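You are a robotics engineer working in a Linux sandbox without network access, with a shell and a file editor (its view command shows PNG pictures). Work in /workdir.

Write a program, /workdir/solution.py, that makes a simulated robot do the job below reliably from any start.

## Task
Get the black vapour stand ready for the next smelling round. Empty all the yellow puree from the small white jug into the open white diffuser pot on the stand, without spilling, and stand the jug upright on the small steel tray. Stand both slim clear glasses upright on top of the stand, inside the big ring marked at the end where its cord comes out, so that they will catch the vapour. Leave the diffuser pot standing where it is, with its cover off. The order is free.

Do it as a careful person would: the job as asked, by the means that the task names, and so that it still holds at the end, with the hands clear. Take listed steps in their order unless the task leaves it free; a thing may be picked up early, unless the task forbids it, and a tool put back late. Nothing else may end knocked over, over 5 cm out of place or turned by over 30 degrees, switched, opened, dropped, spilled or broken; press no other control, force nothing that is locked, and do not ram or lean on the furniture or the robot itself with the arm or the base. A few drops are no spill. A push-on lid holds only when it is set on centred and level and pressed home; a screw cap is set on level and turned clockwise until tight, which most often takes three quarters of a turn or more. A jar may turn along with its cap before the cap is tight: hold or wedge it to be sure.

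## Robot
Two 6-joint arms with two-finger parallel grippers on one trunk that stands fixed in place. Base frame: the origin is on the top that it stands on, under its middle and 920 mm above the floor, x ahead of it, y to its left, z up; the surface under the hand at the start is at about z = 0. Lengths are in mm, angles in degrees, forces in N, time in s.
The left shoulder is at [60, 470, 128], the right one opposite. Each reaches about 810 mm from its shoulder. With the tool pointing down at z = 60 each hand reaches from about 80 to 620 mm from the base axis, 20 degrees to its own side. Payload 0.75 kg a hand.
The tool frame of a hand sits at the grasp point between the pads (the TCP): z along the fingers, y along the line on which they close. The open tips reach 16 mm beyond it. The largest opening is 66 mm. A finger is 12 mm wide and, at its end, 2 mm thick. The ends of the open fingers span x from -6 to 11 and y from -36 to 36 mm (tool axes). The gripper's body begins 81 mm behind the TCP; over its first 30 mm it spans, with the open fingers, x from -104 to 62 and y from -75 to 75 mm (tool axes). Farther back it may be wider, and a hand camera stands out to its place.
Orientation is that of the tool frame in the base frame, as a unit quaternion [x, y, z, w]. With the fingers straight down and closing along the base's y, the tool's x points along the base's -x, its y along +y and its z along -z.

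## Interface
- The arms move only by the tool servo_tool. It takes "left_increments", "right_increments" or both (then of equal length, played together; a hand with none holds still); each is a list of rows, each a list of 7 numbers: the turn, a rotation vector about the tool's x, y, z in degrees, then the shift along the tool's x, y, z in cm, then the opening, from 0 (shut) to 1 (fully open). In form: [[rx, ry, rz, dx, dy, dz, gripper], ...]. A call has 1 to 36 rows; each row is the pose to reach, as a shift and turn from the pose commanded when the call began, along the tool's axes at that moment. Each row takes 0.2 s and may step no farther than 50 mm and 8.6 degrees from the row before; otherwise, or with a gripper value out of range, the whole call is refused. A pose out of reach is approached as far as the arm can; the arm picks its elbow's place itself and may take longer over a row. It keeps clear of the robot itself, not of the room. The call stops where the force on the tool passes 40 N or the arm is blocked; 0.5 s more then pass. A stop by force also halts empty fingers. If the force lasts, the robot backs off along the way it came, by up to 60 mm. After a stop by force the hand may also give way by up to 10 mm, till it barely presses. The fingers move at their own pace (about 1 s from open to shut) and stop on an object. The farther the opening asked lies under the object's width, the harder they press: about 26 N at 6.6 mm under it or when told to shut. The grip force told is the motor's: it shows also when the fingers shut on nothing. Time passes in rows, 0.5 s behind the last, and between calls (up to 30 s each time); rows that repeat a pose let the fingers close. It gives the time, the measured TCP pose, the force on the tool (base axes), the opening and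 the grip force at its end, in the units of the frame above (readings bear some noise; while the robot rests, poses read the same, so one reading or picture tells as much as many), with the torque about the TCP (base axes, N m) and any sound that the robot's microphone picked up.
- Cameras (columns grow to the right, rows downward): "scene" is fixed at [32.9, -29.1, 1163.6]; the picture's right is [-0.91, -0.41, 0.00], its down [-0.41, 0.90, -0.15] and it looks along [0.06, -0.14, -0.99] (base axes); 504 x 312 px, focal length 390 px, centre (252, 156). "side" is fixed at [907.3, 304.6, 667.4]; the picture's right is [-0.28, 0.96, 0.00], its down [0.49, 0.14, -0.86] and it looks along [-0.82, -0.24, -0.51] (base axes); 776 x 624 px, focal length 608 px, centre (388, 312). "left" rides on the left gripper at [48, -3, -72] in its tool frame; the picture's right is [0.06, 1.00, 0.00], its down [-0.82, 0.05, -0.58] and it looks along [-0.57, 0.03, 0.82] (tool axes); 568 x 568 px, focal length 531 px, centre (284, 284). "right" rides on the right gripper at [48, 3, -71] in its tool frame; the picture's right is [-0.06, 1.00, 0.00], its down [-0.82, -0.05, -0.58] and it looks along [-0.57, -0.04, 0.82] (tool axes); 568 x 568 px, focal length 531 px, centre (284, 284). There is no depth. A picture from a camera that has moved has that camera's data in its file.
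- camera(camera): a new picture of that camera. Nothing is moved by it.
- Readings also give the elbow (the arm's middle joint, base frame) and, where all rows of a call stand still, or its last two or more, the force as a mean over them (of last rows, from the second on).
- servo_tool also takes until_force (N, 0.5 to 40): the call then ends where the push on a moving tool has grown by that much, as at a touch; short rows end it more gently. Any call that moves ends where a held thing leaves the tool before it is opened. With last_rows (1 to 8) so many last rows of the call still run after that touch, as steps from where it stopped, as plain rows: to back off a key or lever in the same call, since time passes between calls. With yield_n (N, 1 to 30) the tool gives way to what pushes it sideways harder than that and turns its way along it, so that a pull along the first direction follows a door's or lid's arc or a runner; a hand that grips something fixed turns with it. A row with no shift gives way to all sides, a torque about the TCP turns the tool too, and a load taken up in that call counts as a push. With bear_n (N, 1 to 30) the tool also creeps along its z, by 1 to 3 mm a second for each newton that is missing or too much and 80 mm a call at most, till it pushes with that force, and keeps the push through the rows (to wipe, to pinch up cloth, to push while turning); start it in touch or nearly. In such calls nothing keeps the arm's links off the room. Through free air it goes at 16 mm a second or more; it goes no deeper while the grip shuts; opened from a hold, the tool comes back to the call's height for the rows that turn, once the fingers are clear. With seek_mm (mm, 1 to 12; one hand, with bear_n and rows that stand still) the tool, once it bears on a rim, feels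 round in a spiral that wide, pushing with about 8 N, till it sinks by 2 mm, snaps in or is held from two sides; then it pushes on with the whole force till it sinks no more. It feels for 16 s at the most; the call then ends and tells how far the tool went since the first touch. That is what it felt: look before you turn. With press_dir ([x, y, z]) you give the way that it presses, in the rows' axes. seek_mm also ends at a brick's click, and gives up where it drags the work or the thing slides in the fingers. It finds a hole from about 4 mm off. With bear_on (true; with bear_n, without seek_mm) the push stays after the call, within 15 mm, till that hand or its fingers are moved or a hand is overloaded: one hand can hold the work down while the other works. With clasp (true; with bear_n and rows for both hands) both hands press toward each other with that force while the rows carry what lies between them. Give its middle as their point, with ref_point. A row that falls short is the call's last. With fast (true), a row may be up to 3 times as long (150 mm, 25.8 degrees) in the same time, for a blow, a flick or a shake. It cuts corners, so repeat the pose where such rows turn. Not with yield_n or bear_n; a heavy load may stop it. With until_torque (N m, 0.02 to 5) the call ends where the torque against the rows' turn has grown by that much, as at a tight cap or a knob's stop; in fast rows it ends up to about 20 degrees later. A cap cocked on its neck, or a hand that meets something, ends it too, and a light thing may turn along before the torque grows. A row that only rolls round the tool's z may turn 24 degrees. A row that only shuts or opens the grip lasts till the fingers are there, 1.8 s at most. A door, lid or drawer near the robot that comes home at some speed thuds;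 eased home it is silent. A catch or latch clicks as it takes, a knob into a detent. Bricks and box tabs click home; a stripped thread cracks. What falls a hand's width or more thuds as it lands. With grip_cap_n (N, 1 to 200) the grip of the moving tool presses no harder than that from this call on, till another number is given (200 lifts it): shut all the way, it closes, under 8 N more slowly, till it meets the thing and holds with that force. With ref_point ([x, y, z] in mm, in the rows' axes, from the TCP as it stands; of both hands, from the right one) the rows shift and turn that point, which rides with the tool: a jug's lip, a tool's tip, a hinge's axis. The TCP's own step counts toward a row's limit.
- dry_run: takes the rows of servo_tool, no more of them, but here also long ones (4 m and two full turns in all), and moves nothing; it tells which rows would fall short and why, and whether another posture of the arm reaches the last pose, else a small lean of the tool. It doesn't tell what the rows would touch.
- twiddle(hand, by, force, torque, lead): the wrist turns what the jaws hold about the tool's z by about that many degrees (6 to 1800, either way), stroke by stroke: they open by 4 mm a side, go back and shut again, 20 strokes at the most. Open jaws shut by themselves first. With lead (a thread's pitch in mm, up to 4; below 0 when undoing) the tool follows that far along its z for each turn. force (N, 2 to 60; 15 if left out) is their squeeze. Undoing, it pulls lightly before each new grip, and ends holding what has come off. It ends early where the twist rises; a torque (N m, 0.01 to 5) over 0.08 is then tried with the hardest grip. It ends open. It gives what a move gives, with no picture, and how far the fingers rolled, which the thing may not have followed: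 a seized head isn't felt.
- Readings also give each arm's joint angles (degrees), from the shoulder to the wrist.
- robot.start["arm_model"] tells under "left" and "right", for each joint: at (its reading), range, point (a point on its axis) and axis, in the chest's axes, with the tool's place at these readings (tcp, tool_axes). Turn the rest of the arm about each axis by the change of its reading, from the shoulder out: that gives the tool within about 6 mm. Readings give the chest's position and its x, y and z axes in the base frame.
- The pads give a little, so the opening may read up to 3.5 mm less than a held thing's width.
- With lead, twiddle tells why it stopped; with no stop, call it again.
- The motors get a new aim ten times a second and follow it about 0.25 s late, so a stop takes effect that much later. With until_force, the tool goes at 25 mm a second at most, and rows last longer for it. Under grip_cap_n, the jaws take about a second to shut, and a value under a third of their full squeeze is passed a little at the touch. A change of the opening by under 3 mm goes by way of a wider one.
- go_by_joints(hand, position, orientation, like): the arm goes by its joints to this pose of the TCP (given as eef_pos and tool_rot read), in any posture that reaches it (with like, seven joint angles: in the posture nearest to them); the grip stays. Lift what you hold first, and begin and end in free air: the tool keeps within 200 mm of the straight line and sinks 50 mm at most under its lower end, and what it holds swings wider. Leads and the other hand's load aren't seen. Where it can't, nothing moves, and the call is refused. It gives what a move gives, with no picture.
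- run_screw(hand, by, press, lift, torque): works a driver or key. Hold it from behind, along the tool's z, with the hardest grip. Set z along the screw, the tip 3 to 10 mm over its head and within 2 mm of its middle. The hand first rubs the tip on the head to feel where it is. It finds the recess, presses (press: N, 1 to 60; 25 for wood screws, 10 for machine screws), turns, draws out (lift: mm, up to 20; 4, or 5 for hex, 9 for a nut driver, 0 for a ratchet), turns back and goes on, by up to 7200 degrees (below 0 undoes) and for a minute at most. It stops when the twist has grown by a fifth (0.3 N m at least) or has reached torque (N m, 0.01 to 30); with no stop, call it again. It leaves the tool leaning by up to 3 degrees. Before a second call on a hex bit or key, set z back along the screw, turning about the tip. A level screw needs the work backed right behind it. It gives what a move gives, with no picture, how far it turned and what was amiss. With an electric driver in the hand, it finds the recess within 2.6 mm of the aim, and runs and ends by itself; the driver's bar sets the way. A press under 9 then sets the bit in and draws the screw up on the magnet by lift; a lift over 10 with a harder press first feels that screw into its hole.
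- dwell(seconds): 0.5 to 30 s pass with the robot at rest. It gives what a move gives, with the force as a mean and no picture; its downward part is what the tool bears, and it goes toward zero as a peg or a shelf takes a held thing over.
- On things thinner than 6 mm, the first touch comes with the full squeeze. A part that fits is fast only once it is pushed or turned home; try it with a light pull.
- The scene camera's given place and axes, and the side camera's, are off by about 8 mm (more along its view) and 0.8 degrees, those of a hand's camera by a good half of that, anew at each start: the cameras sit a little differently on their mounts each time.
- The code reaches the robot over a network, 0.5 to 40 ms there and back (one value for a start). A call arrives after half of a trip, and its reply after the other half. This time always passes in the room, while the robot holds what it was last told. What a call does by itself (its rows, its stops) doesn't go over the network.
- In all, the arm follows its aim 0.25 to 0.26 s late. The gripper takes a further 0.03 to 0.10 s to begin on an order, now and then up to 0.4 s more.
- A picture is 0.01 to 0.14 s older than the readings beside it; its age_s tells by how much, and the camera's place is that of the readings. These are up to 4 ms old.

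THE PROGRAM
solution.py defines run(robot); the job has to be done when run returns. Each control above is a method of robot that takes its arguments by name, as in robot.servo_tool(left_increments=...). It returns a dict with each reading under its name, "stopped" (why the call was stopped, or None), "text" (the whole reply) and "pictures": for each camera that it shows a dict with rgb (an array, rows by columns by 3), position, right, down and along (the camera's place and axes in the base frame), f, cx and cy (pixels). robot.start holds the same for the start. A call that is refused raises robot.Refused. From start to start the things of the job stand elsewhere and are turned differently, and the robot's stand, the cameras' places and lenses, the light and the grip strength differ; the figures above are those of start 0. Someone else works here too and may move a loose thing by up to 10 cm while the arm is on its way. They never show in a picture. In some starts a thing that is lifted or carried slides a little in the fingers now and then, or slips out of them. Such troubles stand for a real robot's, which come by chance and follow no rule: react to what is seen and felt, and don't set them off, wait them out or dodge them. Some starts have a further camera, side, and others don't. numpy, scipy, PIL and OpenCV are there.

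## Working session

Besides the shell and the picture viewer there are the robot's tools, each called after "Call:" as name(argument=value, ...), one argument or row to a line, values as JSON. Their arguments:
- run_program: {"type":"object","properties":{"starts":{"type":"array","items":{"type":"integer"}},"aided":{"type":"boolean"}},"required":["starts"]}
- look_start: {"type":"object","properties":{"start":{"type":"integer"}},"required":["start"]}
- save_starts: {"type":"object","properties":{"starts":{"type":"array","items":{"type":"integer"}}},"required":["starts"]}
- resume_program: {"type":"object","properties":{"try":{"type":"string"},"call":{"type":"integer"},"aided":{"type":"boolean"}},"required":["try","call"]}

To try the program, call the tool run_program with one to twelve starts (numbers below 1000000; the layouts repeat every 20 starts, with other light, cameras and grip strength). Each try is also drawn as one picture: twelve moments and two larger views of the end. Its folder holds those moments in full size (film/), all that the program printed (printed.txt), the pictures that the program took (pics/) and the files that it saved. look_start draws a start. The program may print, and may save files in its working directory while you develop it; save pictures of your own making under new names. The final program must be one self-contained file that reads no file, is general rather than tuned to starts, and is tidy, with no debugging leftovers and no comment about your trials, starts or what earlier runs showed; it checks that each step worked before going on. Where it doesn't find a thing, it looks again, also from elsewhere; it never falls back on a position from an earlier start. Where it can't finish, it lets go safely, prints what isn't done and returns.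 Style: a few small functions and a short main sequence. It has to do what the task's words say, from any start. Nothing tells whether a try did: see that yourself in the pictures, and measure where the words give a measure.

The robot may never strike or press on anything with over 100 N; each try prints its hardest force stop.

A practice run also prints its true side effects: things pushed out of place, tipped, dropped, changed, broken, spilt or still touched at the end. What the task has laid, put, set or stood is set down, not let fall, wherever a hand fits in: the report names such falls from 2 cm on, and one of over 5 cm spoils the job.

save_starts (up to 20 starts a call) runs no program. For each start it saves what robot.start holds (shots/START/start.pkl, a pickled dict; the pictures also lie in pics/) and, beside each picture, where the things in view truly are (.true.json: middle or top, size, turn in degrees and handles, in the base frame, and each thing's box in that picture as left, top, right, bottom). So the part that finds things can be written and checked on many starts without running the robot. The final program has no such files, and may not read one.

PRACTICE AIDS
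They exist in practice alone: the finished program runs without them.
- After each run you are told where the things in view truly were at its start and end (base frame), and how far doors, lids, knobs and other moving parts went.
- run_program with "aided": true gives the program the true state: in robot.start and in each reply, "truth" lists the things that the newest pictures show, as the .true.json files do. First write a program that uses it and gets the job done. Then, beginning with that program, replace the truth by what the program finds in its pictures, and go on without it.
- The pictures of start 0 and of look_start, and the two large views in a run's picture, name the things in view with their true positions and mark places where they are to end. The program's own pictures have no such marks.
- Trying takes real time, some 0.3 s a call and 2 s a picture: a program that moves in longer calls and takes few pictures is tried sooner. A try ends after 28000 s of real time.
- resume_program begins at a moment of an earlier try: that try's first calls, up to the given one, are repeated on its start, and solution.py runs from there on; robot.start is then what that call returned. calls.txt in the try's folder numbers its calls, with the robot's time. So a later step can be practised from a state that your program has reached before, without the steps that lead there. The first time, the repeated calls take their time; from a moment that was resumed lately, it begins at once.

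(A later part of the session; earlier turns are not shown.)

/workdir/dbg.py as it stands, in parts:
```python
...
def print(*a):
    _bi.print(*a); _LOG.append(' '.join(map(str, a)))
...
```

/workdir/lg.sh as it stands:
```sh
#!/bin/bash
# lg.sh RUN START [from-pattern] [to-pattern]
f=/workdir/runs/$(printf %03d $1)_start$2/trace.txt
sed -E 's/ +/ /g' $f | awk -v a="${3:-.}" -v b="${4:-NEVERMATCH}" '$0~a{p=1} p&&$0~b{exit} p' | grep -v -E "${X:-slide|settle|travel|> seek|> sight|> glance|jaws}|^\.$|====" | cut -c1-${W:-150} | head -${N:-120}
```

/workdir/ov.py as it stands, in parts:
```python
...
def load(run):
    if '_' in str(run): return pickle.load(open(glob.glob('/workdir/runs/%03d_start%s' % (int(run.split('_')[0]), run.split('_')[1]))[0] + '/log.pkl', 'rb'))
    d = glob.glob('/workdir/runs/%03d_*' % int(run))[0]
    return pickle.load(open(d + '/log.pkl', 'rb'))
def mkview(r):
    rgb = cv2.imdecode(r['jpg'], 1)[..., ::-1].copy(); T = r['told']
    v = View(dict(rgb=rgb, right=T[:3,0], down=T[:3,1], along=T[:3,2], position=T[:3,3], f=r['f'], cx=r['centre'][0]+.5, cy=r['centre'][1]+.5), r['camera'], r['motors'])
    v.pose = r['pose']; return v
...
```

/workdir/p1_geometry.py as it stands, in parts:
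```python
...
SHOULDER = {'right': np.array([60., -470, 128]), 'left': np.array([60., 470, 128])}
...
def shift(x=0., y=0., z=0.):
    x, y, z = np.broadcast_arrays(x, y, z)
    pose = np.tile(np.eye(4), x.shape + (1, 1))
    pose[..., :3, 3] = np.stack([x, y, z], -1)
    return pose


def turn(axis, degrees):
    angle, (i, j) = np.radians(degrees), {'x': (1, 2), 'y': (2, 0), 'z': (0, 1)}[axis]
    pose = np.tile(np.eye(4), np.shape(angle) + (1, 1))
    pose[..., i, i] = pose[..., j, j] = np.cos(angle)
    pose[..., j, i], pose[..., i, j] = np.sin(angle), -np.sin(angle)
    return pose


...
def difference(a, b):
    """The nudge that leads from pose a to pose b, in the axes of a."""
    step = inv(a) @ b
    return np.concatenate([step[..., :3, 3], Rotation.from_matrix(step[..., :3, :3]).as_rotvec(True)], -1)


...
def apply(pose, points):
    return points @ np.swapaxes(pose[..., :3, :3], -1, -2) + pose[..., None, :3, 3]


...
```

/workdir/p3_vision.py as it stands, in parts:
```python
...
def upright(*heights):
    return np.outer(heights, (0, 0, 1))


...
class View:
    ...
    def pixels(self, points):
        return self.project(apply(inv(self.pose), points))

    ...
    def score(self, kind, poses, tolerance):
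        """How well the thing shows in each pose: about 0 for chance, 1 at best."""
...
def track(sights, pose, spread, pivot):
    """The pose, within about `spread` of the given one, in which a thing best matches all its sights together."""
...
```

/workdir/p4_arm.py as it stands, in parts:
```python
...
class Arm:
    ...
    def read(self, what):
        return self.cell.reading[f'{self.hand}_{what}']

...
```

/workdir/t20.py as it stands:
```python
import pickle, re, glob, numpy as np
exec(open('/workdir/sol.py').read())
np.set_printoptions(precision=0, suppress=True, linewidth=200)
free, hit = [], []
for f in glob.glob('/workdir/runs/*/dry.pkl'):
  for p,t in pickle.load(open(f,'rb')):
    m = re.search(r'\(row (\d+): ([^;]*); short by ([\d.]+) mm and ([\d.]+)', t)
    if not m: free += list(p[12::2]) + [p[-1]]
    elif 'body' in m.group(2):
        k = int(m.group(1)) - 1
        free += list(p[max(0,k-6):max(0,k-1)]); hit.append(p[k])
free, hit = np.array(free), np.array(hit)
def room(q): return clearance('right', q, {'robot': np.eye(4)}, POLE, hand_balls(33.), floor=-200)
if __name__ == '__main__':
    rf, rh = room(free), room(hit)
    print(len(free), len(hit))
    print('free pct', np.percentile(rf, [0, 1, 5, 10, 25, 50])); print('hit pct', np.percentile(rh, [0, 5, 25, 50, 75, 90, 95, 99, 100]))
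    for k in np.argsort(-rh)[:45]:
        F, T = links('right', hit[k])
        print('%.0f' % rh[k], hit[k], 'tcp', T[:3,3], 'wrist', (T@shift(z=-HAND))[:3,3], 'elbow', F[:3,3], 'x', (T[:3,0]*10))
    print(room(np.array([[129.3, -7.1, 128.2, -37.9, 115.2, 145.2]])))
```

```bash
cd /workdir; ls runs/055_start411; W=190 N=110 X='settle|travel|> seek|> sight|> glance|search|refine' ./lg.sh 55 411 'no hand can take' | head -110
```

```text
calls.txt
film
film.png
log.pkl
pics
printed.txt
solution.py
trace.txt
stand the first glass in the ring: no hand can take the first glass
 185 380 #170 > find first glass
 202 408 #179 glance there
 202 408 #179 > move_glass first glass arr1116 arr1116
 202 411 #179 > grasp right first glass (5.3 70.5 20.5 y20 t92.4) (-7.0 0.0 87.0 y180 t130.0) [125.1 43.4 38.5 -42.7 106.3 -84.2]
 225 444 #195 jaws w 49.8 f 0.0
 226 447 #196 slide to [-127.6 22.7 82.9] err [-0. -1.2 -2.5] F [-3.4, 4.7, 6.3] w 49.8
 228 450 #198 slide to [-101.1 38.9 49.6] err [-1.1 -2.5 -3. ] F [-3.7, 4.9, 5.4] w 49.8
 229 452 #199 slide to [-101.1 38.9 49.6] err [-0.1 -1. -4.6] F [-6.8, 7.5, 3.7] w 49.8
 229 453 #200 slide to [-101.1 38.9 49.6] err [ 0.1 -0.3 -4.4] F [0.5, -0.9, 2.2] w 49.8
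 230 454 #201 slide to [-101.1 38.9 49.6] err [ 1.8 -1.2 -3.9] F [10.4, -15.2, -1.6] w 49.8
 231 455 #202 slide to [-101.1 38.9 49.6] err [ 1. -0.3 -1.6] F [10.4, -13.9, -0.4] w 49.8
 233 459 #204 slide to [-79. 47. 23.8] err [-2. 1.5 8.7] F [-3.2, 4.8, 5.7] w 49.8
 233 460 #205 slide to [-79. 47. 23.8] err [-1.1 0.7 3.1] F [-4.2, 4.3, 4.9] w 49.8
 234 462 #206 slide to [-79. 47. 23.8] err [ 0.5 -0.3 -0. ] F [-4.7, 4.9, 4.4] w 49.8
 236 464 #207 jaws w 33.7 f 32.9
 236 464 #207 > lift right
 237 467 #208 slide to [-78.2 46.7 53.6] err [ 1.3 -3.2 -26.7] F [1.6, -0.6, -10.2] w 33.7
 239 472 #209 slide to [-78.2 46.7 168.1] err [ 1.7 0.9 -30.3] F [1.3, -2.0, -10.1] w 32.6
 239 472 #209 > put right arr1116 arr1116
 253 504 #220 TRUTH aroma glass (330.0, 35.0, 220.0) 173.0 47
 253 505 #220 feel grip [-7. 0. 86.6] thing (323.5 6.8 162.3 y70 t0.7)
 253 505 #220 > set_down right (325.1 7.7 75.0 y69 t0.0) 16.00
 255 508 #221 slide to [322.7 1.2 209.6] err [-0.6 -0.1 -2.9] F [1.5, 3.4, 5.8] w 32.0
 256 511 #222 slide to [322.7 1.2 197.6] err [ 0.8 -0.6 -2.3] F [2.7, 2.5, 7.0] w 32.0
 258 514 #223 slide to [322.7 1.2 185.6] err [ 0.4 0.1 -3.3] F [2.2, 2.0, 6.1] w 32.0
 259 517 #224 slide to [322.7 1.2 177.9] err [-0.2 -0.7 -3.3] F [2.0, 3.2, 6.4] w 32.0
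 260 518 #225 slide to [322.7 1.2 173.9] err [-1.3 1. -2.8] F [2.3, 2.6, 6.2] w 32.0
 261 520 #226 slide to [322.7 1.2 169.9] err [-1.2 0.6 -2.3] F [1.1, 2.6, 5.8] w 32.0
 262 522 #227 slide to [322.7 1.2 165.9] err [-0.5 0. -2.6] F [0.2, 2.7, 5.7] w 32.0
 262 524 #228 slide to [322.7 1.2 161.9] err [-0.1 0.2 -2.6] F [1.3, 2.8, 6.1] w 32.0
 263 526 #229 slide to [322.7 1.2 157.9] err [-0.4 -1. -2.7] F [1.1, 2.3, 6.0] w 32.0
 264 527 #230 slide to [322.7 1.2 153.9] err [ 0.5 -0.3 -3.1] F [1.7, 2.6, 6.0] w 32.0
 265 530 #231 slide to [322.7 1.2 149.9] err [ 0.8 0.1 -1.3] F [1.5, 2.7, 6.3] w 32.0
 266 532 #232 slide to [322.7 1.2 145.9] err [1.1 0.1 1.9] F [2.3, 1.4, 8.6] w 32.0
 267 533 #233 slide to [322.7 1.2 141.9] err [1.9 0.7 2.7] F [2.4, 1.2, 8.7] w 32.0
 267 533 #233 ! set_down the first glass met no ground
 267 533 #233 ! put the first glass met no ground
 267 533 #233 ! move_glass the first glass met no ground
stand the first glass in the ring: the first glass met no ground
 267 533 #233 > lift right
 269 537 #234 slide to [324.6 1.8 174.6] err [ -0.2 -2.6 -28.1] F [-1.8, -1.7, -11.2] w 32.0
 270 541 #235 slide to [324.6 1.8 251.6] err [ 0.9 0.6 -30.8] F [-0.9, -0.9, -10.2] w 32.0
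 270 541 #235 > put right arr720 arr720
 273 546 #238 TRUTH aroma glass (63.0, 134.0, 215.0) -138.0 52
 273 547 #238 feel grip [-7. 0. 86.6] thing (84.5 109.7 152.6 y120 t1.8)
 273 547 #238 > set_down right (83.1 116.7 0.0 y120 t0.0) 16.00
 275 551 #239 slide to [ 86.5 110.6 134.6] err [ 0.9 -1.4 -4.4] F [1.9, 4.1, 5.8] w 32.0
 277 554 #240 slide to [ 86.5 110.6 122.6] err [-0.2 -0.8 -4.2] F [1.9, 4.2, 5.5] w 32.0
 278 557 #241 slide to [ 86.5 110.6 110.6] err [-0.3 -0.1 -3.4] F [1.1, 3.7, 4.6] w 32.0
 279 560 #242 slide to [ 86.5 110.6 103. ] err [-0.5 -0. -3.5] F [0.6, 1.8, 4.7] w 32.0
 280 562 #243 slide to [ 86.5 110.6 99. ] err [-0.5 0.2 -2.7] F [2.2, 2.9, 5.6] w 32.0
 281 564 #244 slide to [ 86.5 110.6 95. ] err [-0.4 -0.3 -3.4] F [0.6, 4.0, 5.3] w 32.0
 282 566 #245 slide to [ 86.5 110.6 91. ] err [-0.3 -0. -4.3] F [1.5, 4.5, 5.1] w 32.0
 283 568 #246 slide to [ 86.5 110.6 87. ] err [-0.3 0.3 -4.1] F [0.8, 3.4, 3.9] w 32.0
 284 569 #247 slide to [ 86.5 110.6 83. ] err [-0.1 0.4 -4.7] F [-0.1, 1.3, 3.1] w 32.0
 285 571 #248 slide to [ 86.5 110.6 79. ] err [-0.8 0.6 -4.1] F [1.4, 4.8, 4.5] w 32.0
 286 573 #249 slide to [ 86.5 110.6 75. ] err [-0.6 0.5 -2.9] F [0.8, 4.4, 5.2] w 32.0
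 287 575 #250 slide to [ 86.5 110.6 71. ] err [-0.2 0.9 -3.3] F [1.9, 3.8, 4.5] w 32.0
 287 575 #250 ! set_down the first glass met no ground
 287 575 #250 ! put the first glass met no ground
stand the first glass in the ring: the first glass met no ground
 287 575 #250 > lift right
 288 577 #251 slide to [ 86.4 111.5 97.8] err [ 0.2 -4.6 -31.7] F [-1.2, -4.3, -9.0] w 32.0
 291 583 #252 slide to [ 86.4 111.5 251.7] err [ 0.9 3.7 -33.6] F [-1.1, -2.2, -9.6] w 32.0
 291 583 #252 > put right arr720 arr720
 292 586 #254 TRUTH aroma glass (62.0, 142.0, 200.0) -139.0 54
 292 586 #254 feel grip [-7. 0. 86.6] thing (84.1 116.0 136.1 y120 t3.0)
 292 586 #254 > set_down right (83.1 116.7 0.0 y120 t0.0) 16.00
 294 591 #255 slide to [ 86.5 110.6 134.6] err [-0.6 -2.6 -2.9] F [0.7, 3.8, 5.2] w 32.0
 296 594 #256 slide to [ 86.5 110.6 122.6] err [ 0.5 -0.1 -3.8] F [1.0, 3.8, 4.4] w 32.0
 297 597 #257 slide to [ 86.5 110.6 110.6] err [ 0.5 0.7 -3.2] F [2.0, 4.4, 5.7] w 32.0
 298 599 #258 slide to [ 86.5 110.6 102.8] err [-0.2 0.5 -3.4] F [1.2, 4.7, 4.4] w 32.0
 299 601 #259 slide to [ 86.5 110.6 98.8] err [-0.1 0. -3.4] F [1.3, 4.3, 5.4] w 32.0
 300 602 #260 slide to [ 86.5 110.6 94.8] err [ 0. 0.6 -3.5] F [1.9, 4.1, 5.9] w 32.0
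 301 604 #261 slide to [ 86.5 110.6 90.8] err [ 0.3 0.4 -2.9] F [2.3, 3.8, 4.9] w 32.0
 302 606 #262 slide to [ 86.5 110.6 86.8] err [ 0.5 0.3 -3.7] F [2.6, 3.9, 4.6] w 32.0
 303 608 #263 slide to [ 86.5 110.6 82.8] err [-0.1 -0.9 -4.4] F [0.1, 1.0, 4.6] w 32.0
 304 610 #264 slide to [ 86.5 110.6 78.8] err [-0.6 -1.3 -5.2] F [-0.8, -1.5, 3.5] w 32.0
 305 611 #265 slide to [ 86.5 110.6 74.8] err [-0.1 -0.2 -3.8] F [0.9, 1.1, 3.9] w 32.0
 306 612 #266 slide to [ 86.5 110.6 70.8] err [ 0.2 -0.2 -2.7] F [2.0, 3.9, 4.8] w 32.0
 306 612 #266 ! set_down the first glass met no ground
 306 612 #266 ! put the first glass met no ground
stand the first glass in the ring: the first glass met no ground
 306 612 #266 > lift right
 307 615 #267 slide to [ 86.7 110.4 98.1] err [ -0.9 -5.6 -33.1] F [-1.1, -2.6, -9.7] w 32.0
 310 621 #268 slide to [ 86.7 110.4 251.6] err [ 1.3 3.3 -35.6] F [-0.5, -1.9, -10.0] w 32.0
 310 621 #268 > put right arr720 arr720
 311 624 #270 TRUTH aroma glass (62.0, 103.0, 204.0) -139.0 55
 311 625 #270 feel grip [-7. 0. 86.6] thing (82.6 76.9 140.1 y120 t2.9)
 311 625 #270 > set_down right (83.1 76.7 0.0 y120 t0.0) 16.00
 314 630 #271 slide to [ 86.5 70.6 134.6] err [ 0.1 -0.3 -2.1] F [1.9, 2.2, 6.1] w 32.0
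 315 633 #272 slide to [ 86.5 70.6 122.6] err [-0.2 -0.4 -2.7] F [2.8, 3.4, 5.5] w 32.0
 316 636 #273 slide to [ 86.5 70.6 110.6] err [-0.2 -0.7 -4.9] F [0.2, 0.9, 4.2] w 32.0
 318 638 #274 slide to [ 86.5 70.6 104.5] err [-0.4 0.2 -2.9] F [1.0, 4.1, 5.5] w 32.0
 318 640 #275 slide to [ 86.5 70.6 100.5] err [-0.6 -0.8 -2.4] F [1.6, 3.6, 5.2] w 32.0
 319 641 #276 slide to [86.5 70.6 96.5] err [-0.4 -0.4 -2.7] F [1.5, 2.6, 5.2] w 32.0
 320 644 #277 slide to [86.5 70.6 92.5] err [-0.3 -0.1 -2.5] F [1.2, 2.9, 5.3] w 32.0
 321 646 #278 slide to [86.5 70.6 88.5] err [ 0.2 0.4 -2.3] F [0.5, 2.6, 4.4] w 32.0
 322 648 #279 slide to [86.5 70.6 84.5] err [-0.2 -0.2 -1.9] F [1.4, 3.2, 5.6] w 32.0
 323 650 #280 slide to [86.5 70.6 80.5] err [ 0.1 0.1 -2.2] F [0.7, 4.2, 4.4] w 32.0
 324 652 #281 slide to [86.5 70.6 76.5] err [ 0.8 0.5 -3.2] F [1.6, 3.7, 4.3] w 32.0
 325 654 #282 slide to [86.5 70.6 72.5] err [ 0.6 1. -2.4] F [1.6, 4.6, 5.4] w 32.0
 325 654 #282 ! set_down the first glass met no ground
 325 654 #282 ! put the first glass met no ground
stand the second glass in the ring: the first glass met no ground
 325 654 #282 > lift right
 326 657 #283 slide to [ 87.1 71.6 100.1] err [ -0.9 -5.6 -30.5] F [0.2, -2.1, -9.0] w 32.0
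 329 663 #284 slide to [ 87.1 71.6 251.6] err [ 0.4 2.9 -30.7] F [-1.4, -1.8, -9.2] w 32.0
 329 663 #284 > put right arr720 arr720
```

```bash
cd /workdir && W=170 N=130 X='slide|settle|travel|> seek|> sight|glance|search|refine' ./lg.sh 55 414 'DROP first'
```

```text
 114 248 #102 DROP first glass (14.5 108.8 72.8 y40 t2.2) tilt 4.058177155055132
 117 253 #103 jaws w 40.3 f 0.0
 120 257 #105 jaws w 0.1 f 18.2
 120 257 #105 ! move_glass the first glass is not in the fingers
stand the first glass in the ring: the first glass is not in the fingers
 120 257 #105 > let_go left
 122 259 #106 jaws w 65.4 f 0.0
 126 266 #110 jaws w 65.4 f 0.1
 126 266 #110 > find first glass
 127 269 #112 TRUTH aroma glass (-45.0, 176.0, 18.0) 35.0 92
 133 285 #120 > move_glass first glass arr648 arr648
 133 288 #120 > grasp left first glass (-14.1 138.8 20.5 y-54 t92.4) (-7.0 0.0 60.0 y180 t130.0) [149.5 -17.5 123.9 -42.8 81.4 -75.1]
 143 300 #126 jaws w 49.6 f 0.0
 150 312 #132 jaws w 35.9 f 26.8
 150 312 #132 > lift left
 153 318 #134 > put left arr648 arr648
 161 339 #142 TRUTH aroma glass (310.0, 69.0, 212.0) -134.0 1
 161 339 #142 feel grip [-8.1 0. 60.8] thing (312.2 70.1 163.9 y-70 t0.4)
 161 339 #142 > set_down left (314.4 70.4 75.0 y-70 t0.0) 16.00
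 172 360 #152 > let_go left
 175 365 #153 jaws w 65.8 f 0.0
 180 372 #157 jaws w 65.8 f 0.1
 180 372 #157 > find first glass
 184 379 #161 TRUTH aroma glass (313.0, 67.0, 124.0) -134.0 0
 184 380 #161 > find second glass
 187 387 #166 > move_glass second glass arr252 arr252
 187 387 #166 > grasp left second glass (57.5 169.5 0.0 y-100 t0.0) (3.0 0.0 72.0 y180 t180.0) [ 90.6 -10.3 106.8 0. 83.5 -9.4]
 190 391 #168 jaws w 65.8 f 0.2
 196 403 #174 jaws w 34.8 f 27.3
 196 403 #174 > lift left
 200 411 #176 > put left arr252 arr252
 202 415 #178 DROP second glass (202.8 64.3 145.9 y-46 t7.2) tilt 10.514307878189312
 204 419 #179 jaws w 41.2 f 0.0
 208 424 #181 jaws w 0.1 f 15.1
 208 424 #181 ! put the second glass is not in the fingers
 208 424 #181 ! move_glass the second glass is not in the fingers
stand the second glass in the ring: the second glass is not in the fingers
 208 424 #181 > let_go left
 209 426 #182 jaws w 66.2 f 0.1
 211 429 #183 jaws w 66.2 f 0.1
 211 429 #183 > find second glass
 212 432 #185 TRUTH aroma glass (217.0, -8.0, 93.0) -159.0 92
 215 443 #190 > move_glass second glass arr252 arr252
 215 448 #190 > move_glass second glass arr84 arr84
 215 451 #190 > move_glass second glass arr49 arr49
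 215 455 #190 > grasp left second glass (198.6 39.3 95.5 y114 t92.4) (-7.0 0.0 15.0 y0 t75.0) [72.8 9.3 84.4 -1.5 73.8 6.9]
 232 473 #194 jaws w 50.1 f 0.0
 243 492 #207 jaws w 37.4 f 27.8
 243 492 #207 > lift left
 245 498 #209 > put left arr49 arr49
 250 508 #214 TRUTH aroma glass (36.0, 116.0, 154.0) -122.0 92
 250 509 #214 feel grip [-5.9 -0.2 5.9] thing (3.9 139.1 155.4 y115 t92.3)
 250 512 #216 TRUTH aroma glass (29.0, 119.0, 153.0) -122.0 92
 250 512 #216 feel grip [-4.2 -1.2 -1.6] thing (4.1 138.6 156.7 y118 t92.4)
 252 515 #218 TRUTH aroma glass (21.0, 122.0, 152.0) -122.0 92
 252 515 #218 feel grip [-3.6 -1.5 -0.7] thing (-4.3 142.3 156.0 y127 t92.7)
 252 515 #218 > set_down left (-3.8 143.8 25.5 y150 t92.4) 16.00
 263 538 #227 > let_go left
 265 542 #228 jaws w 49.6 f 0.0
 272 551 #232 jaws w 65.8 f 0.1
 272 551 #232 > find second glass
 273 554 #234 TRUTH aroma glass (23.0, 123.0, 18.0) -124.0 92
 275 562 #238 > move_glass second glass arr252 arr252
 275 566 #238 > grasp left second glass (-16.6 150.0 20.5 y148 t92.4) (-7.0 0.0 75.0 y0 t130.0) [ 72.3 25.8 68.9 29.2 117. -133.9]
 290 586 #247 jaws w 49.7 f 0.1
 303 610 #261 jaws w 34.4 f 27.3
 303 610 #261 > lift left
 307 617 #263 > put left arr252 arr252
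 311 625 #267 TRUTH aroma glass (239.0, 51.0, 196.0) -85.0 2
 311 626 #267 feel grip [-6.8 0.4 76.6] thing (241.1 55.6 145.1 y-29 t2.9)
 311 626 #267 > set_down left (243.5 56.3 75.0 y-30 t0.0) 16.00
 321 645 #276 > let_go left
 323 648 #277 jaws w 65.6 f 0.0
 328 657 #281 jaws w 65.6 f 0.0
 328 657 #281 > find second glass
 331 663 #284 TRUTH aroma glass (242.0, 52.0, 124.0) -86.0 0
 331 663 #284 > find first glass
 332 666 #286 > find second glass
All done.
 340 677 #293 END robot=(0.0 0.0 0.0 y0 t0.0) pot=(287.8 -6.7 75.0 y-1 t0.0) stand=(297.5 132.2 0.0 y-90 t0.0) tray=(251.3 -230.5 0.0 y4 t0.0) jug=(29.3 -159.8 0.0 y79 t0
```

```bash
cd /workdir && cat ov.py; python3 - <<'EOF'
import pickle,numpy as np
for s in (411,414,409,403,412,413):
    L=pickle.load(open('runs/055_start%d/log.pkl'%s,'rb'))
    print(s,[(i,v['camera'][0],[t['tilt'] for t in v['truth'] or [] if t['name']=='aroma glass' and t['centre'][2]>140]) for i,v in enumerate(L['views']) if v['held']][:12])
EOF
```

```text
"""overlay: python3 ov.py RUN n n n ... -> v/ov.png"""
import sys, pickle, glob, cv2, numpy as np
exec(open('/workdir/sol.py').read())
def load(run):
    if '_' in str(run): return pickle.load(open(glob.glob('/workdir/runs/%03d_start%s' % (int(run.split('_')[0]), run.split('_')[1]))[0] + '/log.pkl', 'rb'))
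    d = glob.glob('/workdir/runs/%03d_*' % int(run))[0]
    return pickle.load(open(d + '/log.pkl', 'rb'))
def mkview(r):
    rgb = cv2.imdecode(r['jpg'], 1)[..., ::-1].copy(); T = r['told']
    v = View(dict(rgb=rgb, right=T[:3,0], down=T[:3,1], along=T[:3,2], position=T[:3,3], f=r['f'], cx=r['centre'][0]+.5, cy=r['centre'][1]+.5), r['camera'], r['motors'])
    v.pose = r['pose']; return v
def _ig(view,tool,w):
    finger = np.vstack([(36, 46, -50), *FINGER, (-24.4, 37.4, -65), (0, 90, -65)]) + (0, w / 2 - 33, 0)
    for side in (-1, 1): view.ignore(apply(tool, finger * (1, side, 1)))
View.ignore_fingers=_ig
def draw(im, v, kind, pose, col=(0,0,255), s=1):
    for sort, w, _, pts in LOOKS[kind]:
        rel = inv(v.pose) @ pose
        if (apply(rel, pts[0][:, :3])[:,2] < 20).any(): continue
        for u in v.trace(rel, pts)[0]:
            if np.abs(u).max() < 5000: cv2.circle(im, (int((u[0]+.5)*s*16), int((u[1]+.5)*s*16)), 20, col, -1, cv2.LINE_AA, 4)
def bright(rgb, g=.65):
    return np.ascontiguousarray((255*(rgb[..., ::-1]/255.)**g).astype(np.uint8))
def sheet(ims, cols=3, size=568):
    ims = [cv2.resize(i, (size, int(i.shape[0]*size/i.shape[1]))) for i in ims]
    ims = [np.pad(i, ((0, size-i.shape[0]), (0,0), (0,0))) for i in ims]
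    cols = min(cols, len(ims))
    while len(ims) % cols: ims.append(0*ims[0])
    return np.vstack([np.hstack(ims[k:k+cols]) for k in range(0, len(ims), cols)])
if __name__ == '__main__':
    L = load(sys.argv[1]); ims = []
    for n in map(int, sys.argv[2:]):
        r = L['views'][n]; v = mkview(r); im = bright(v.rgb)
        held = [h[0] for h in r['held']]
        for name, pose in r['things'].items():
            if kind_of(name) in LOOKS and name not in held:
                draw(im, v, kind_of(name) if pose[2,2]>.5 or 'glass' not in name else 'lying glass', pose)
                if name == 'jug': draw(im, v, 'handle', pose, (0,255,0))
        for name, grip, tool in r['held']:
            draw(im, v, kind_of(name), tool @ inv(grip), (255,0,255))
            if name == 'jug': draw(im, v, 'handle', tool @ inv(grip), (0,255,0))
        cv2.putText(im, '%s %d' % (r['camera'], n), (5, 20), 0, .7, (0,255,255), 2); ims.append(im)
    cv2.imwrite('/workdir/v/ov.png', sheet(ims, 3 if len(ims) != 4 else 2, 568 if len(ims) <= 6 else 420))
411 [(42, 'r', [47]), (43, 'r', [52]), (44, 'r', [54]), (45, 'r', [55]), (46, 'r', [55]), (47, 'r', [55]), (48, 'r', [56]), (49, 'r', [53]), (50, 'r', [54]), (51, 'r', [54]), (52, 'r', [51]), (53, 'r', [53])]
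414 [(32, 'l', [1]), (45, 'l', [92]), (46, 'l', [92]), (47, 'l', [92]), (54, 'l', [2])]
409 [(33, 'l', [2]), (56, 'r', [2])]
403 [(37, 'l', [91]), (44, 'l', [1]), (60, 'l', [1])]
412 [(30, 'l', [2]), (51, 'l', [1])]
413 [(29, 'r', [0]), (46, 'r', [1])]
```

```bash
cd /workdir && python3 ov.py 55_411 41 42 44
```

```text
(no output)
```

View /workdir/v/ov.png

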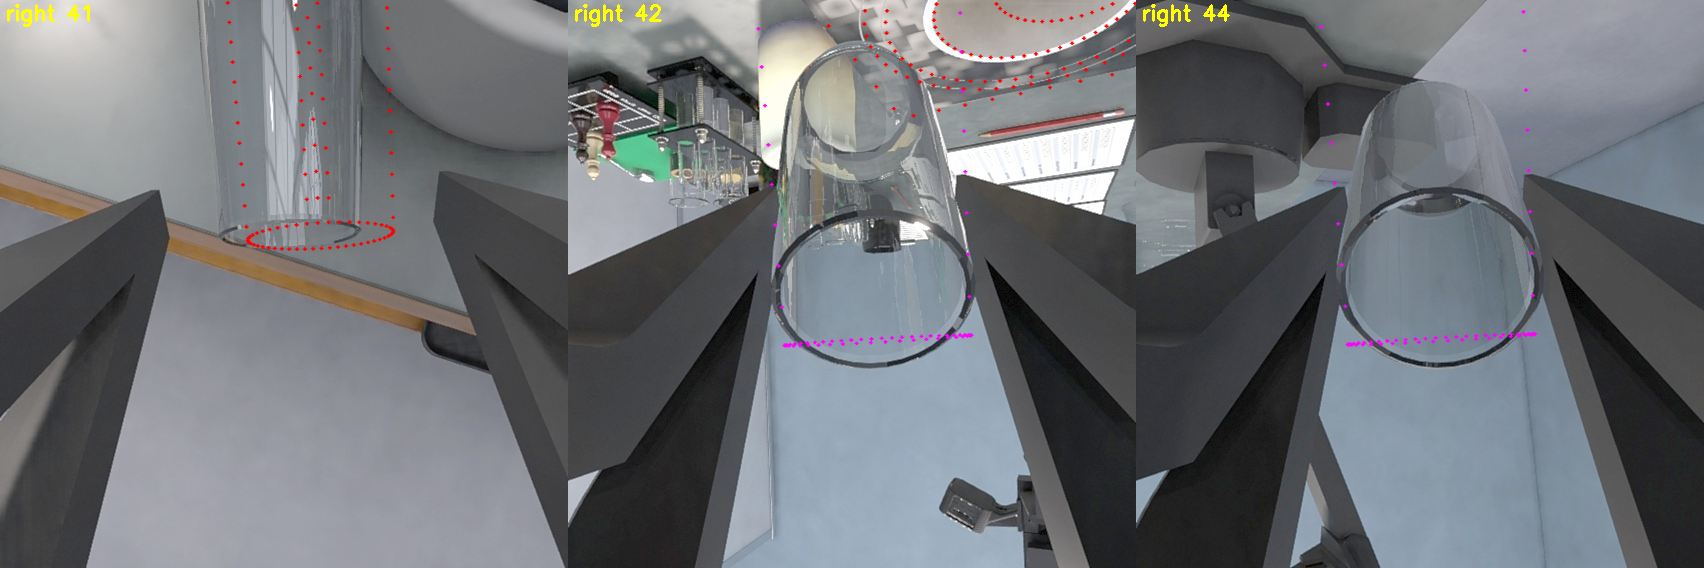

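```bash
cd /workdir && cat t22.py | head -30; ls -la runs/*/log.pkl | wc -l; ls runs/*/log.pkl | sed 's/runs\///; s/\/log.pkl//' | tr '\n' ' '
```

```text
exec(open('/workdir/t20.py').read().split("if __name__")[0])
from scipy.optimize import least_squares
import sys
np.set_printoptions(precision=1, suppress=True, linewidth=200)
B = hand_balls(33.)
def pole_room(q):
    F, T = links('right', q)
    pts = np.concatenate([apply(T, B[:, :3]), apply(F, np.outer(np.arange(5) * 60, (0, 0, 1)))], 1)
    return (np.min([to_rod(pts, *r) for r in POLE + [((0,0,0),(0,0,90),45)]], 0) - np.r_[B[:, 3], [35] * 5]).min(1)
pf, ph = pole_room(free), pole_room(hit)
print('pole-near hits', (ph < 50).sum(), np.percentile(ph[ph < 50], [0, 25, 50, 75, 90, 95, 99, 100]))
print('pole-near free', np.percentile(pf[pf < 50], [0, 1, 5, 10, 25, 50]))
free, hit = free[(pf > 50) & (room(free) < 90)], hit[ph > 50]
print(len(free), len(hit))
pickle.dump((free, hit), open('base.pkl', 'wb'))
img = np.full((800, 1200, 3), 255, np.uint8)
for j, z in enumerate((0, -90, -200)):
    for q, c, s in ((free, (0, 160, 0), 0), (hit, (0, 0, 255), 2)):
        p = (forward('right', q) @ shift(z=z))[:, :3, 3] - SHOULDER['right'] * (1, 1, 0)
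        for x, y, h in p:
            if max(abs(x), abs(y)) < 330: cv2.circle(img, (int(200 + 400 * j + x * .6), int(200 - y * .6)), s, c, -1)
            if np.hypot(x, y) < 390 and h < 390: cv2.circle(img, (int(400 * j + np.hypot(x, y)), int(799 - h)), s, c, -1)
    cv2.circle(img, (200 + 400 * j, 200), 60, (0, 0, 0), 1); cv2.line(img, (400 * j, 400), (400 * j, 800), 0)
cv2.imwrite('v/g.png', img)
print(np.percentile(room(hit), [0, 25, 50, 75, 90, 95, 100]))
76
004_start0 005_start0 005_start1 005_start10 006_start0 007_start1 008_start1 009_start2 009_start3 009_start4 009_start5 010_start22 010_start24 010_start25 010_start6 010_start7 010_start8 011_start25 011_start7 011_start8 012_start8 015_start11 015_start12 015_start13 015_start14 015_start8 015_start9 016_start12 016_start15 016_start16 016_start17 016_start18 016_start19 017_start44 017_start45 017_start47 017_start50 017_start53 017_start56 023_start126 025_start12 025_start126 025_start37 025_start47 035_start212 036_start212 037_start212 039_start212 040_start212 041_start1 041_start14 041_start5 045_start216 046_start216 047_start126 047_start212 047_start216 047_start37 052_start303 052_start312 052_start315 053_start402 053_start406 053_start408 054_start403 054_start410 054_start411 054_start412 054_start413 054_start414 055_start403 055_start409 055_start411 055_start412 055_start413 055_start414 
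```

```bash
cd /workdir && cat > t62.py <<'EOF'
import sys; sys.argv=['x']; exec(open('/workdir/ov.py').read().split("if __name__")[0])
out=[]
for f in sorted(glob.glob('runs/*/log.pkl')):
    if int(f[5:8])<15: continue
    try: L=pickle.load(open(f,'rb'))
    except Exception as e: print(f,e); continue
    for i,v in enumerate(L['views']):
        if v.get('held') and 'glass' in v['held'][0][0] and v['camera'] in SHOULDER:
            v['id']='%s:%d'%(f[5:-8],i); out.append(v)
pickle.dump(out,open('heldglass2.pkl','wb')); print(len(out))
EOF
python3 t62.py; cat > t63.py <<'EOF'
import sys; sys.argv=['x']; exec(open('/workdir/ov.py').read().split("if __name__")[0])
np.set_printoptions(precision=1,suppress=True,linewidth=200)
k=0
for r in pickle.load(open('heldglass2.pkl','rb')):
    if '055_start411' in r['id']:
        k+=1
        if k%6!=1: continue
    v=mkview(r); name,grip,tool=r['held'][0]; v.ignore_fingers(tool,r.get('width') or 33)
    pose=tool@inv(grip); pivot=shift(*grip[:3,3])
    inpic=np.abs(v.pixels(apply(pose, upright(98))) - v.centre).max()/v.f
    near=track([(v,'glass')],pose,np.array([2,1,9,.7,1,.7]),pivot)
    A=np.arange(-70,71,5.)
    swings=tool@turn('y',A)@inv(grip); a=v.score('glass',swings,2.5).argmax()
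    far=track([(v,'glass')],swings[a],np.array([3,1,6,.7,5,.7]),pivot)
    s=v.score('glass',np.stack([near,far]),.5)
    tl=lambda T:np.degrees(np.arccos(min(1,T[2,2])))
    t=min([t for t in r['truth'] or [] if t['name']=='aroma glass'],key=lambda t:norm(np.array(t['centre'])-tool[:3,3]),default=None)
    print('%-18s z%2.0f p%3.0f in %.2f near %.2f far %.2f swing %3.0f | tilt was %3.0f near %3.0f far %3.0f true %s'%(r['id'],grip[2,3],np.degrees(np.arcsin(-grip[2,2])),inpic,*s,norm(difference(pose,far)[3:]),tl(pose),tl(near),tl(far),t and t['tilt']))
EOF
python3 t63.py
```

```text
122Traceback (most recent call last):
  File "/workdir/t63.py", line 17, in <module>
    t=min([t for t in r['truth'] or [] if t['name']=='aroma glass'],key=lambda t:norm(np.array(t['centre'])-tool[:3,3]),default=None)
                      ~^^^^^^^^^
KeyError: 'truth'
```

```bash
cd /workdir && sed -i "s/r\['truth'\] or/r.get('truth') or/" t63.py && python3 t63.py | sed -E 's/_start/_/; s/ +/ /g'
```

```text
015_11:54 z72 p 90 in 0.23 near 0.51 far 0.40 swing 21 | tilt was 1 near 1 far 22 true None
015_11:59 z74 p 75 in 0.28 near 0.51 far 0.52 swing 1 | tilt was 2 near 2 far 1 true None
015_11:60 z95 p 75 in 0.06 near 0.54 far 0.56 swing 5 | tilt was 1 near 0 far 5 true None
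015_12:77 z73 p 90 in 0.21 near 0.47 far 0.47 swing 17 | tilt was 1 near 1 far 18 true None
015_12:82 z74 p 90 in 0.20 near 0.39 far 0.34 swing 35 | tilt was 1 near 1 far 35 true None
015_13:56 z73 p 90 in 0.21 near 0.53 far 0.51 swing 1 | tilt was 2 near 3 far 3 true None
015_13:61 z72 p 90 in 0.21 near 0.51 far 0.52 swing 1 | tilt was 0 near 0 far 0 true None
015_14:54 z72 p 90 in 0.12 near 0.47 far 0.28 swing 34 | tilt was 1 near 0 far 33 true None
015_14:59 z73 p 90 in 0.10 near 0.49 far 0.51 swing 1 | tilt was 1 near 1 far 1 true None
015_8:56 z73 p 90 in 0.14 near 0.47 far 0.47 swing 1 | tilt was 1 near 2 far 2 true None
015_8:61 z72 p 90 in 0.16 near 0.39 far 0.40 swing 40 | tilt was 2 near 2 far 41 true None
015_9:56 z72 p 75 in 0.19 near 0.51 far 0.51 swing 1 | tilt was 1 near 2 far 2 true None
015_9:61 z74 p 75 in 0.18 near 0.40 far 0.44 swing 5 | tilt was 1 near 1 far 6 true None
016_12:51 z73 p 90 in 0.18 near 0.45 far 0.34 swing 35 | tilt was 1 near 1 far 36 true None
016_12:56 z73 p 90 in 0.19 near 0.40 far 0.31 swing 36 | tilt was 1 near 1 far 36 true None
016_15:51 z74 p 90 in 0.06 near 0.49 far 0.49 swing 0 | tilt was 1 near 1 far 1 true None
016_15:56 z71 p 75 in 0.16 near 0.51 far 0.52 swing 1 | tilt was 1 near 2 far 3 true None
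016_16:54 z72 p 90 in 0.23 near 0.60 far 0.61 swing 1 | tilt was 1 near 2 far 2 true None
016_16:59 z72 p 90 in 0.25 near 0.63 far 0.62 swing 0 | tilt was 1 near 2 far 2 true None
016_17:57 z72 p 90 in 0.21 near 0.47 far 0.47 swing 10 | tilt was 2 near 2 far 11 true None
016_17:62 z73 p 90 in 0.16 near 0.57 far 0.37 swing 38 | tilt was 1 near 2 far 39 true None
016_18:51 z71 p 89 in 0.16 near 0.50 far 0.51 swing 2 | tilt was 1 near 1 far 2 true None
016_18:56 z72 p 90 in 0.15 near 0.54 far 0.54 swing 2 | tilt was 1 near 1 far 3 true None
016_19:54 z72 p 89 in 0.30 near 0.58 far 0.59 swing 1 | tilt was 1 near 1 far 2 true None
016_19:59 z71 p 90 in 0.18 near 0.49 far 0.41 swing 20 | tilt was 1 near 2 far 22 true None
017_44:41 z71 p 90 in 0.15 near 0.54 far 0.54 swing 1 | tilt was 1 near 1 far 2 true None
017_44:46 z71 p 90 in 0.13 near 0.62 far 0.62 swing 0 | tilt was 1 near 1 far 1 true None
017_45:40 z70 p 90 in 0.15 near 0.47 far 0.34 swing 36 | tilt was 1 near 1 far 36 true None
017_45:45 z72 p 90 in 0.10 near 0.48 far 0.52 swing 4 | tilt was 1 near 1 far 3 true None
017_47:67 z72 p 90 in 0.18 near 0.51 far 0.37 swing 72 | tilt was 2 near 2 far 71 true None
017_47:68 z82 p 90 in 0.10 near 0.51 far 0.53 swing 0 | tilt was 1 near 1 far 1 true None
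017_47:76 z77 p 55 in 0.13 near 0.59 far 0.52 swing 61 | tilt was 1 near 1 far 62 true None
017_47:77 z89 p 55 in 0.11 near 0.59 far 0.59 swing 5 | tilt was 1 near 1 far 4 true None
017_50:47 z69 p 89 in 0.25 near 0.42 far 0.37 swing 29 | tilt was 1 near 1 far 29 true None
017_50:52 z73 p 90 in 0.19 near 0.48 far 0.54 swing 14 | tilt was 1 near 2 far 14 true None
017_53:45 z72 p 90 in 0.21 near 0.49 far 0.49 swing 0 | tilt was 2 near 2 far 2 true None
017_53:50 z73 p 90 in 0.20 near 0.52 far 0.52 swing 1 | tilt was 1 near 1 far 1 true None
017_56:40 z73 p 90 in 0.11 near 0.46 far 0.31 swing 40 | tilt was 1 near 1 far 41 true None
017_56:45 z72 p 90 in 0.12 near 0.49 far 0.41 swing 38 | tilt was 1 near 2 far 40 true None
041_1:66 z73 p 90 in 0.18 near 0.51 far 0.54 swing 9 | tilt was 1 near 1 far 10 true None
041_1:71 z74 p 75 in 0.23 near 0.47 far 0.51 swing 1 | tilt was 1 near 1 far 1 true None
041_14:65 z73 p 90 in 0.12 near 0.54 far 0.64 swing 41 | tilt was 1 near 1 far 40 true None
041_14:66 z92 p 89 in 0.09 near 0.56 far 0.62 swing 15 | tilt was 3 near 2 far 14 true None
041_14:71 z73 p 75 in 0.18 near 0.48 far 0.51 swing 10 | tilt was 1 near 1 far 11 true None
041_5:64 z72 p 90 in 0.20 near 0.47 far 0.32 swing 35 | tilt was 1 near 1 far 35 true None
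041_5:69 z73 p 90 in 0.18 near 0.47 far 0.34 swing 38 | tilt was 0 near 1 far 38 true None
047_126:71 z72 p 90 in 0.15 near 0.49 far 0.42 swing 38 | tilt was 1 near 1 far 37 true None
047_126:77 z73 p 90 in 0.18 near 0.49 far 0.52 swing 15 | tilt was 1 near 1 far 15 true None
047_212:56 z72 p 90 in 0.34 near 0.47 far 0.34 swing 29 | tilt was 0 near 0 far 30 true None
047_212:61 z72 p 90 in 0.35 near 0.35 far 0.40 swing 28 | tilt was 1 near 2 far 28 true None
047_216:69 z73 p 90 in 0.14 near 0.39 far 0.39 swing 15 | tilt was 1 near 1 far 15 true None
047_216:74 z71 p 90 in 0.17 near 0.48 far 0.47 swing 2 | tilt was 1 near 2 far 2 true None
047_37:56 z71 p 90 in 0.18 near 0.44 far 0.43 swing 14 | tilt was 3 near 3 far 15 true None
047_37:61 z72 p 90 in 0.16 near 0.52 far 0.51 swing 1 | tilt was 1 near 1 far 2 true None
052_303:75 z71 p 90 in 0.19 near 0.48 far 0.42 swing 37 | tilt was 1 near 1 far 37 true None
052_303:82 z73 p 90 in 0.18 near 0.48 far 0.38 swing 37 | tilt was 0 near 1 far 36 true None
052_303:83 z88 p 89 in 0.05 near 0.47 far 0.48 swing 8 | tilt was 1 near 1 far 7 true None
052_312:84 z74 p 90 in 0.18 near 0.42 far 0.48 swing 5 | tilt was 1 near 1 far 5 true None
052_312:91 z73 p 90 in 0.19 near 0.48 far 0.40 swing 38 | tilt was 1 near 2 far 40 true None
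052_315:74 z75 p 75 in 0.12 near 0.49 far 0.50 swing 4 | tilt was 2 near 2 far 5 true None
053_406:43 z61 p 40 in 0.56 near 0.41 far 0.30 swing 32 | tilt was 1 near 1 far 32 true 1
053_406:44 z73 p 40 in 0.38 near 0.38 far 0.50 swing 28 | tilt was 2 near 2 far 27 true 1
053_406:59 z73 p 90 in 0.12 near 0.46 far 0.49 swing 15 | tilt was 1 near 1 far 15 true 1
053_408:69 z74 p 90 in 0.12 near 0.50 far 0.50 swing 1 | tilt was 1 near 1 far 1 true 1
053_408:100 z61 p 40 in 0.38 near 0.51 far 0.37 swing 22 | tilt was 1 near 1 far 22 true 3
054_403:35 z15 p-15 in 1.28 near 0.21 far 0.36 swing 76 | tilt was 92 near 92 far 168 true 92
054_403:42 z62 p 40 in 0.34 near 0.55 far 0.56 swing 1 | tilt was 1 near 1 far 2 true 0
054_403:60 z46 p -0 in 0.30 near 0.36 far 0.38 swing 3 | tilt was 1 near 1 far 3 true 1
054_410:36 z59 p 40 in 0.36 near 0.43 far 0.43 swing 16 | tilt was 0 near 0 far 15 true 1
054_410:48 z73 p 90 in 0.12 near 0.52 far 0.51 swing 1 | tilt was 1 near 1 far 2 true 1
054_411:53 z61 p 25 in 0.32 near 0.50 far 0.50 swing 5 | tilt was 1 near 1 far 5 true 2
054_412:33 z61 p 40 in 0.29 near 0.64 far 0.36 swing 50 | tilt was 1 near 1 far 51 true 1
054_413:30 z46 p 25 in 0.73 near 0.41 far 0.35 swing 73 | tilt was 0 near 1 far 73 true 1
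054_413:31 z65 p 24 in 0.39 near 0.45 far 0.43 swing 0 | tilt was 2 near 2 far 3 true 2
054_413:32 z65 p 24 in 0.39 near 0.28 far 0.33 swing 4 | tilt was 93 near 91 far 88 true 91
054_413:39 z60 p 25 in 0.37 near 0.44 far 0.48 swing 4 | tilt was 1 near 1 far 4 true 1
054_413:55 z31 p 25 in 1.24 near 0.34 far 0.23 swing 71 | tilt was 1 near 1 far 72 true 2
054_413:56 z55 p 25 in 0.52 near 0.35 far 0.33 swing 79 | tilt was 1 near 2 far 81 true 1
054_414:32 z61 p 40 in 0.44 near 0.32 far 0.35 swing 41 | tilt was 1 near 1 far 42 true 1
054_414:56 z30 p 12 in 1.07 near 0.36 far 0.41 swing 69 | tilt was 1 near 1 far 70 true 1
054_414:57 z61 p 12 in 0.42 near 0.41 far 0.45 swing 15 | tilt was 1 near 1 far 16 true 2
055_403:37 z45 p-15 in 0.71 near 0.30 far 0.32 swing 60 | tilt was 91 near 92 far 144 true 91
055_403:44 z61 p 40 in 0.32 near 0.60 far 0.61 swing 2 | tilt was 1 near 1 far 2 true 1
055_403:60 z60 p 40 in 0.41 near 0.54 far 0.49 swing 18 | tilt was 1 near 1 far 18 true 1
055_409:33 z45 p 12 in 1.02 near 0.38 far 0.35 swing 76 | tilt was 1 near 0 far 77 true 2
055_409:56 z30 p -0 in 0.34 near 0.34 far 0.33 swing 68 | tilt was 1 near 1 far 68 true 2
055_411:42 z87 p 40 in 0.10 near 0.32 far 0.27 swing 12 | tilt was 1 near 1 far 12 true 47
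055_411:48 z87 p 40 in 0.10 near 0.21 far 0.22 swing 3 | tilt was 3 near 2 far 2 true 56
055_411:54 z87 p 40 in 0.10 near 0.17 far 0.28 swing 3 | tilt was 1 near 1 far 2 true 56
055_411:60 z87 p 40 in 0.10 near 0.20 far 0.21 swing 3 | tilt was 3 near 2 far 1 true 56
055_411:66 z87 p 40 in 0.10 near 0.21 far 0.20 swing 5 | tilt was 3 near 3 far 3 true 55
055_412:30 z61 p 40 in 0.42 near 0.61 far 0.59 swing 3 | tilt was 1 near 2 far 3 true 2
055_412:51 z29 p 40 in 1.10 near 0.28 far 0.29 swing 17 | tilt was 1 near 1 far 17 true 1
055_413:29 z72 p 90 in 0.22 near 0.55 far 0.53 swing 8 | tilt was 0 near 1 far 7 true 0
055_413:46 z45 p 40 in 0.59 near 0.40 far 0.32 swing 24 | tilt was 1 near 1 far 24 true 1
055_414:32 z61 p 40 in 0.45 near 0.37 far 0.33 swing 40 | tilt was 0 near 1 far 40 true 1
055_414:45 z14 p-15 in 0.33 near 0.41 far 0.41 swing 24 | tilt was 93 near 93 far 117 true 92
055_414:46 z 6 p-14 in 0.37 near 0.38 far 0.40 swing 25 | tilt was 92 near 93 far 117 true 92
055_414:47 z-2 p-14 in 0.39 near 0.42 far 0.40 swing 27 | tilt was 93 near 93 far 120 true 92
055_414:54 z74 p 40 in 0.12 near 0.61 far 0.63 swing 3 | tilt was 2 near 2 far 6 true 2
```

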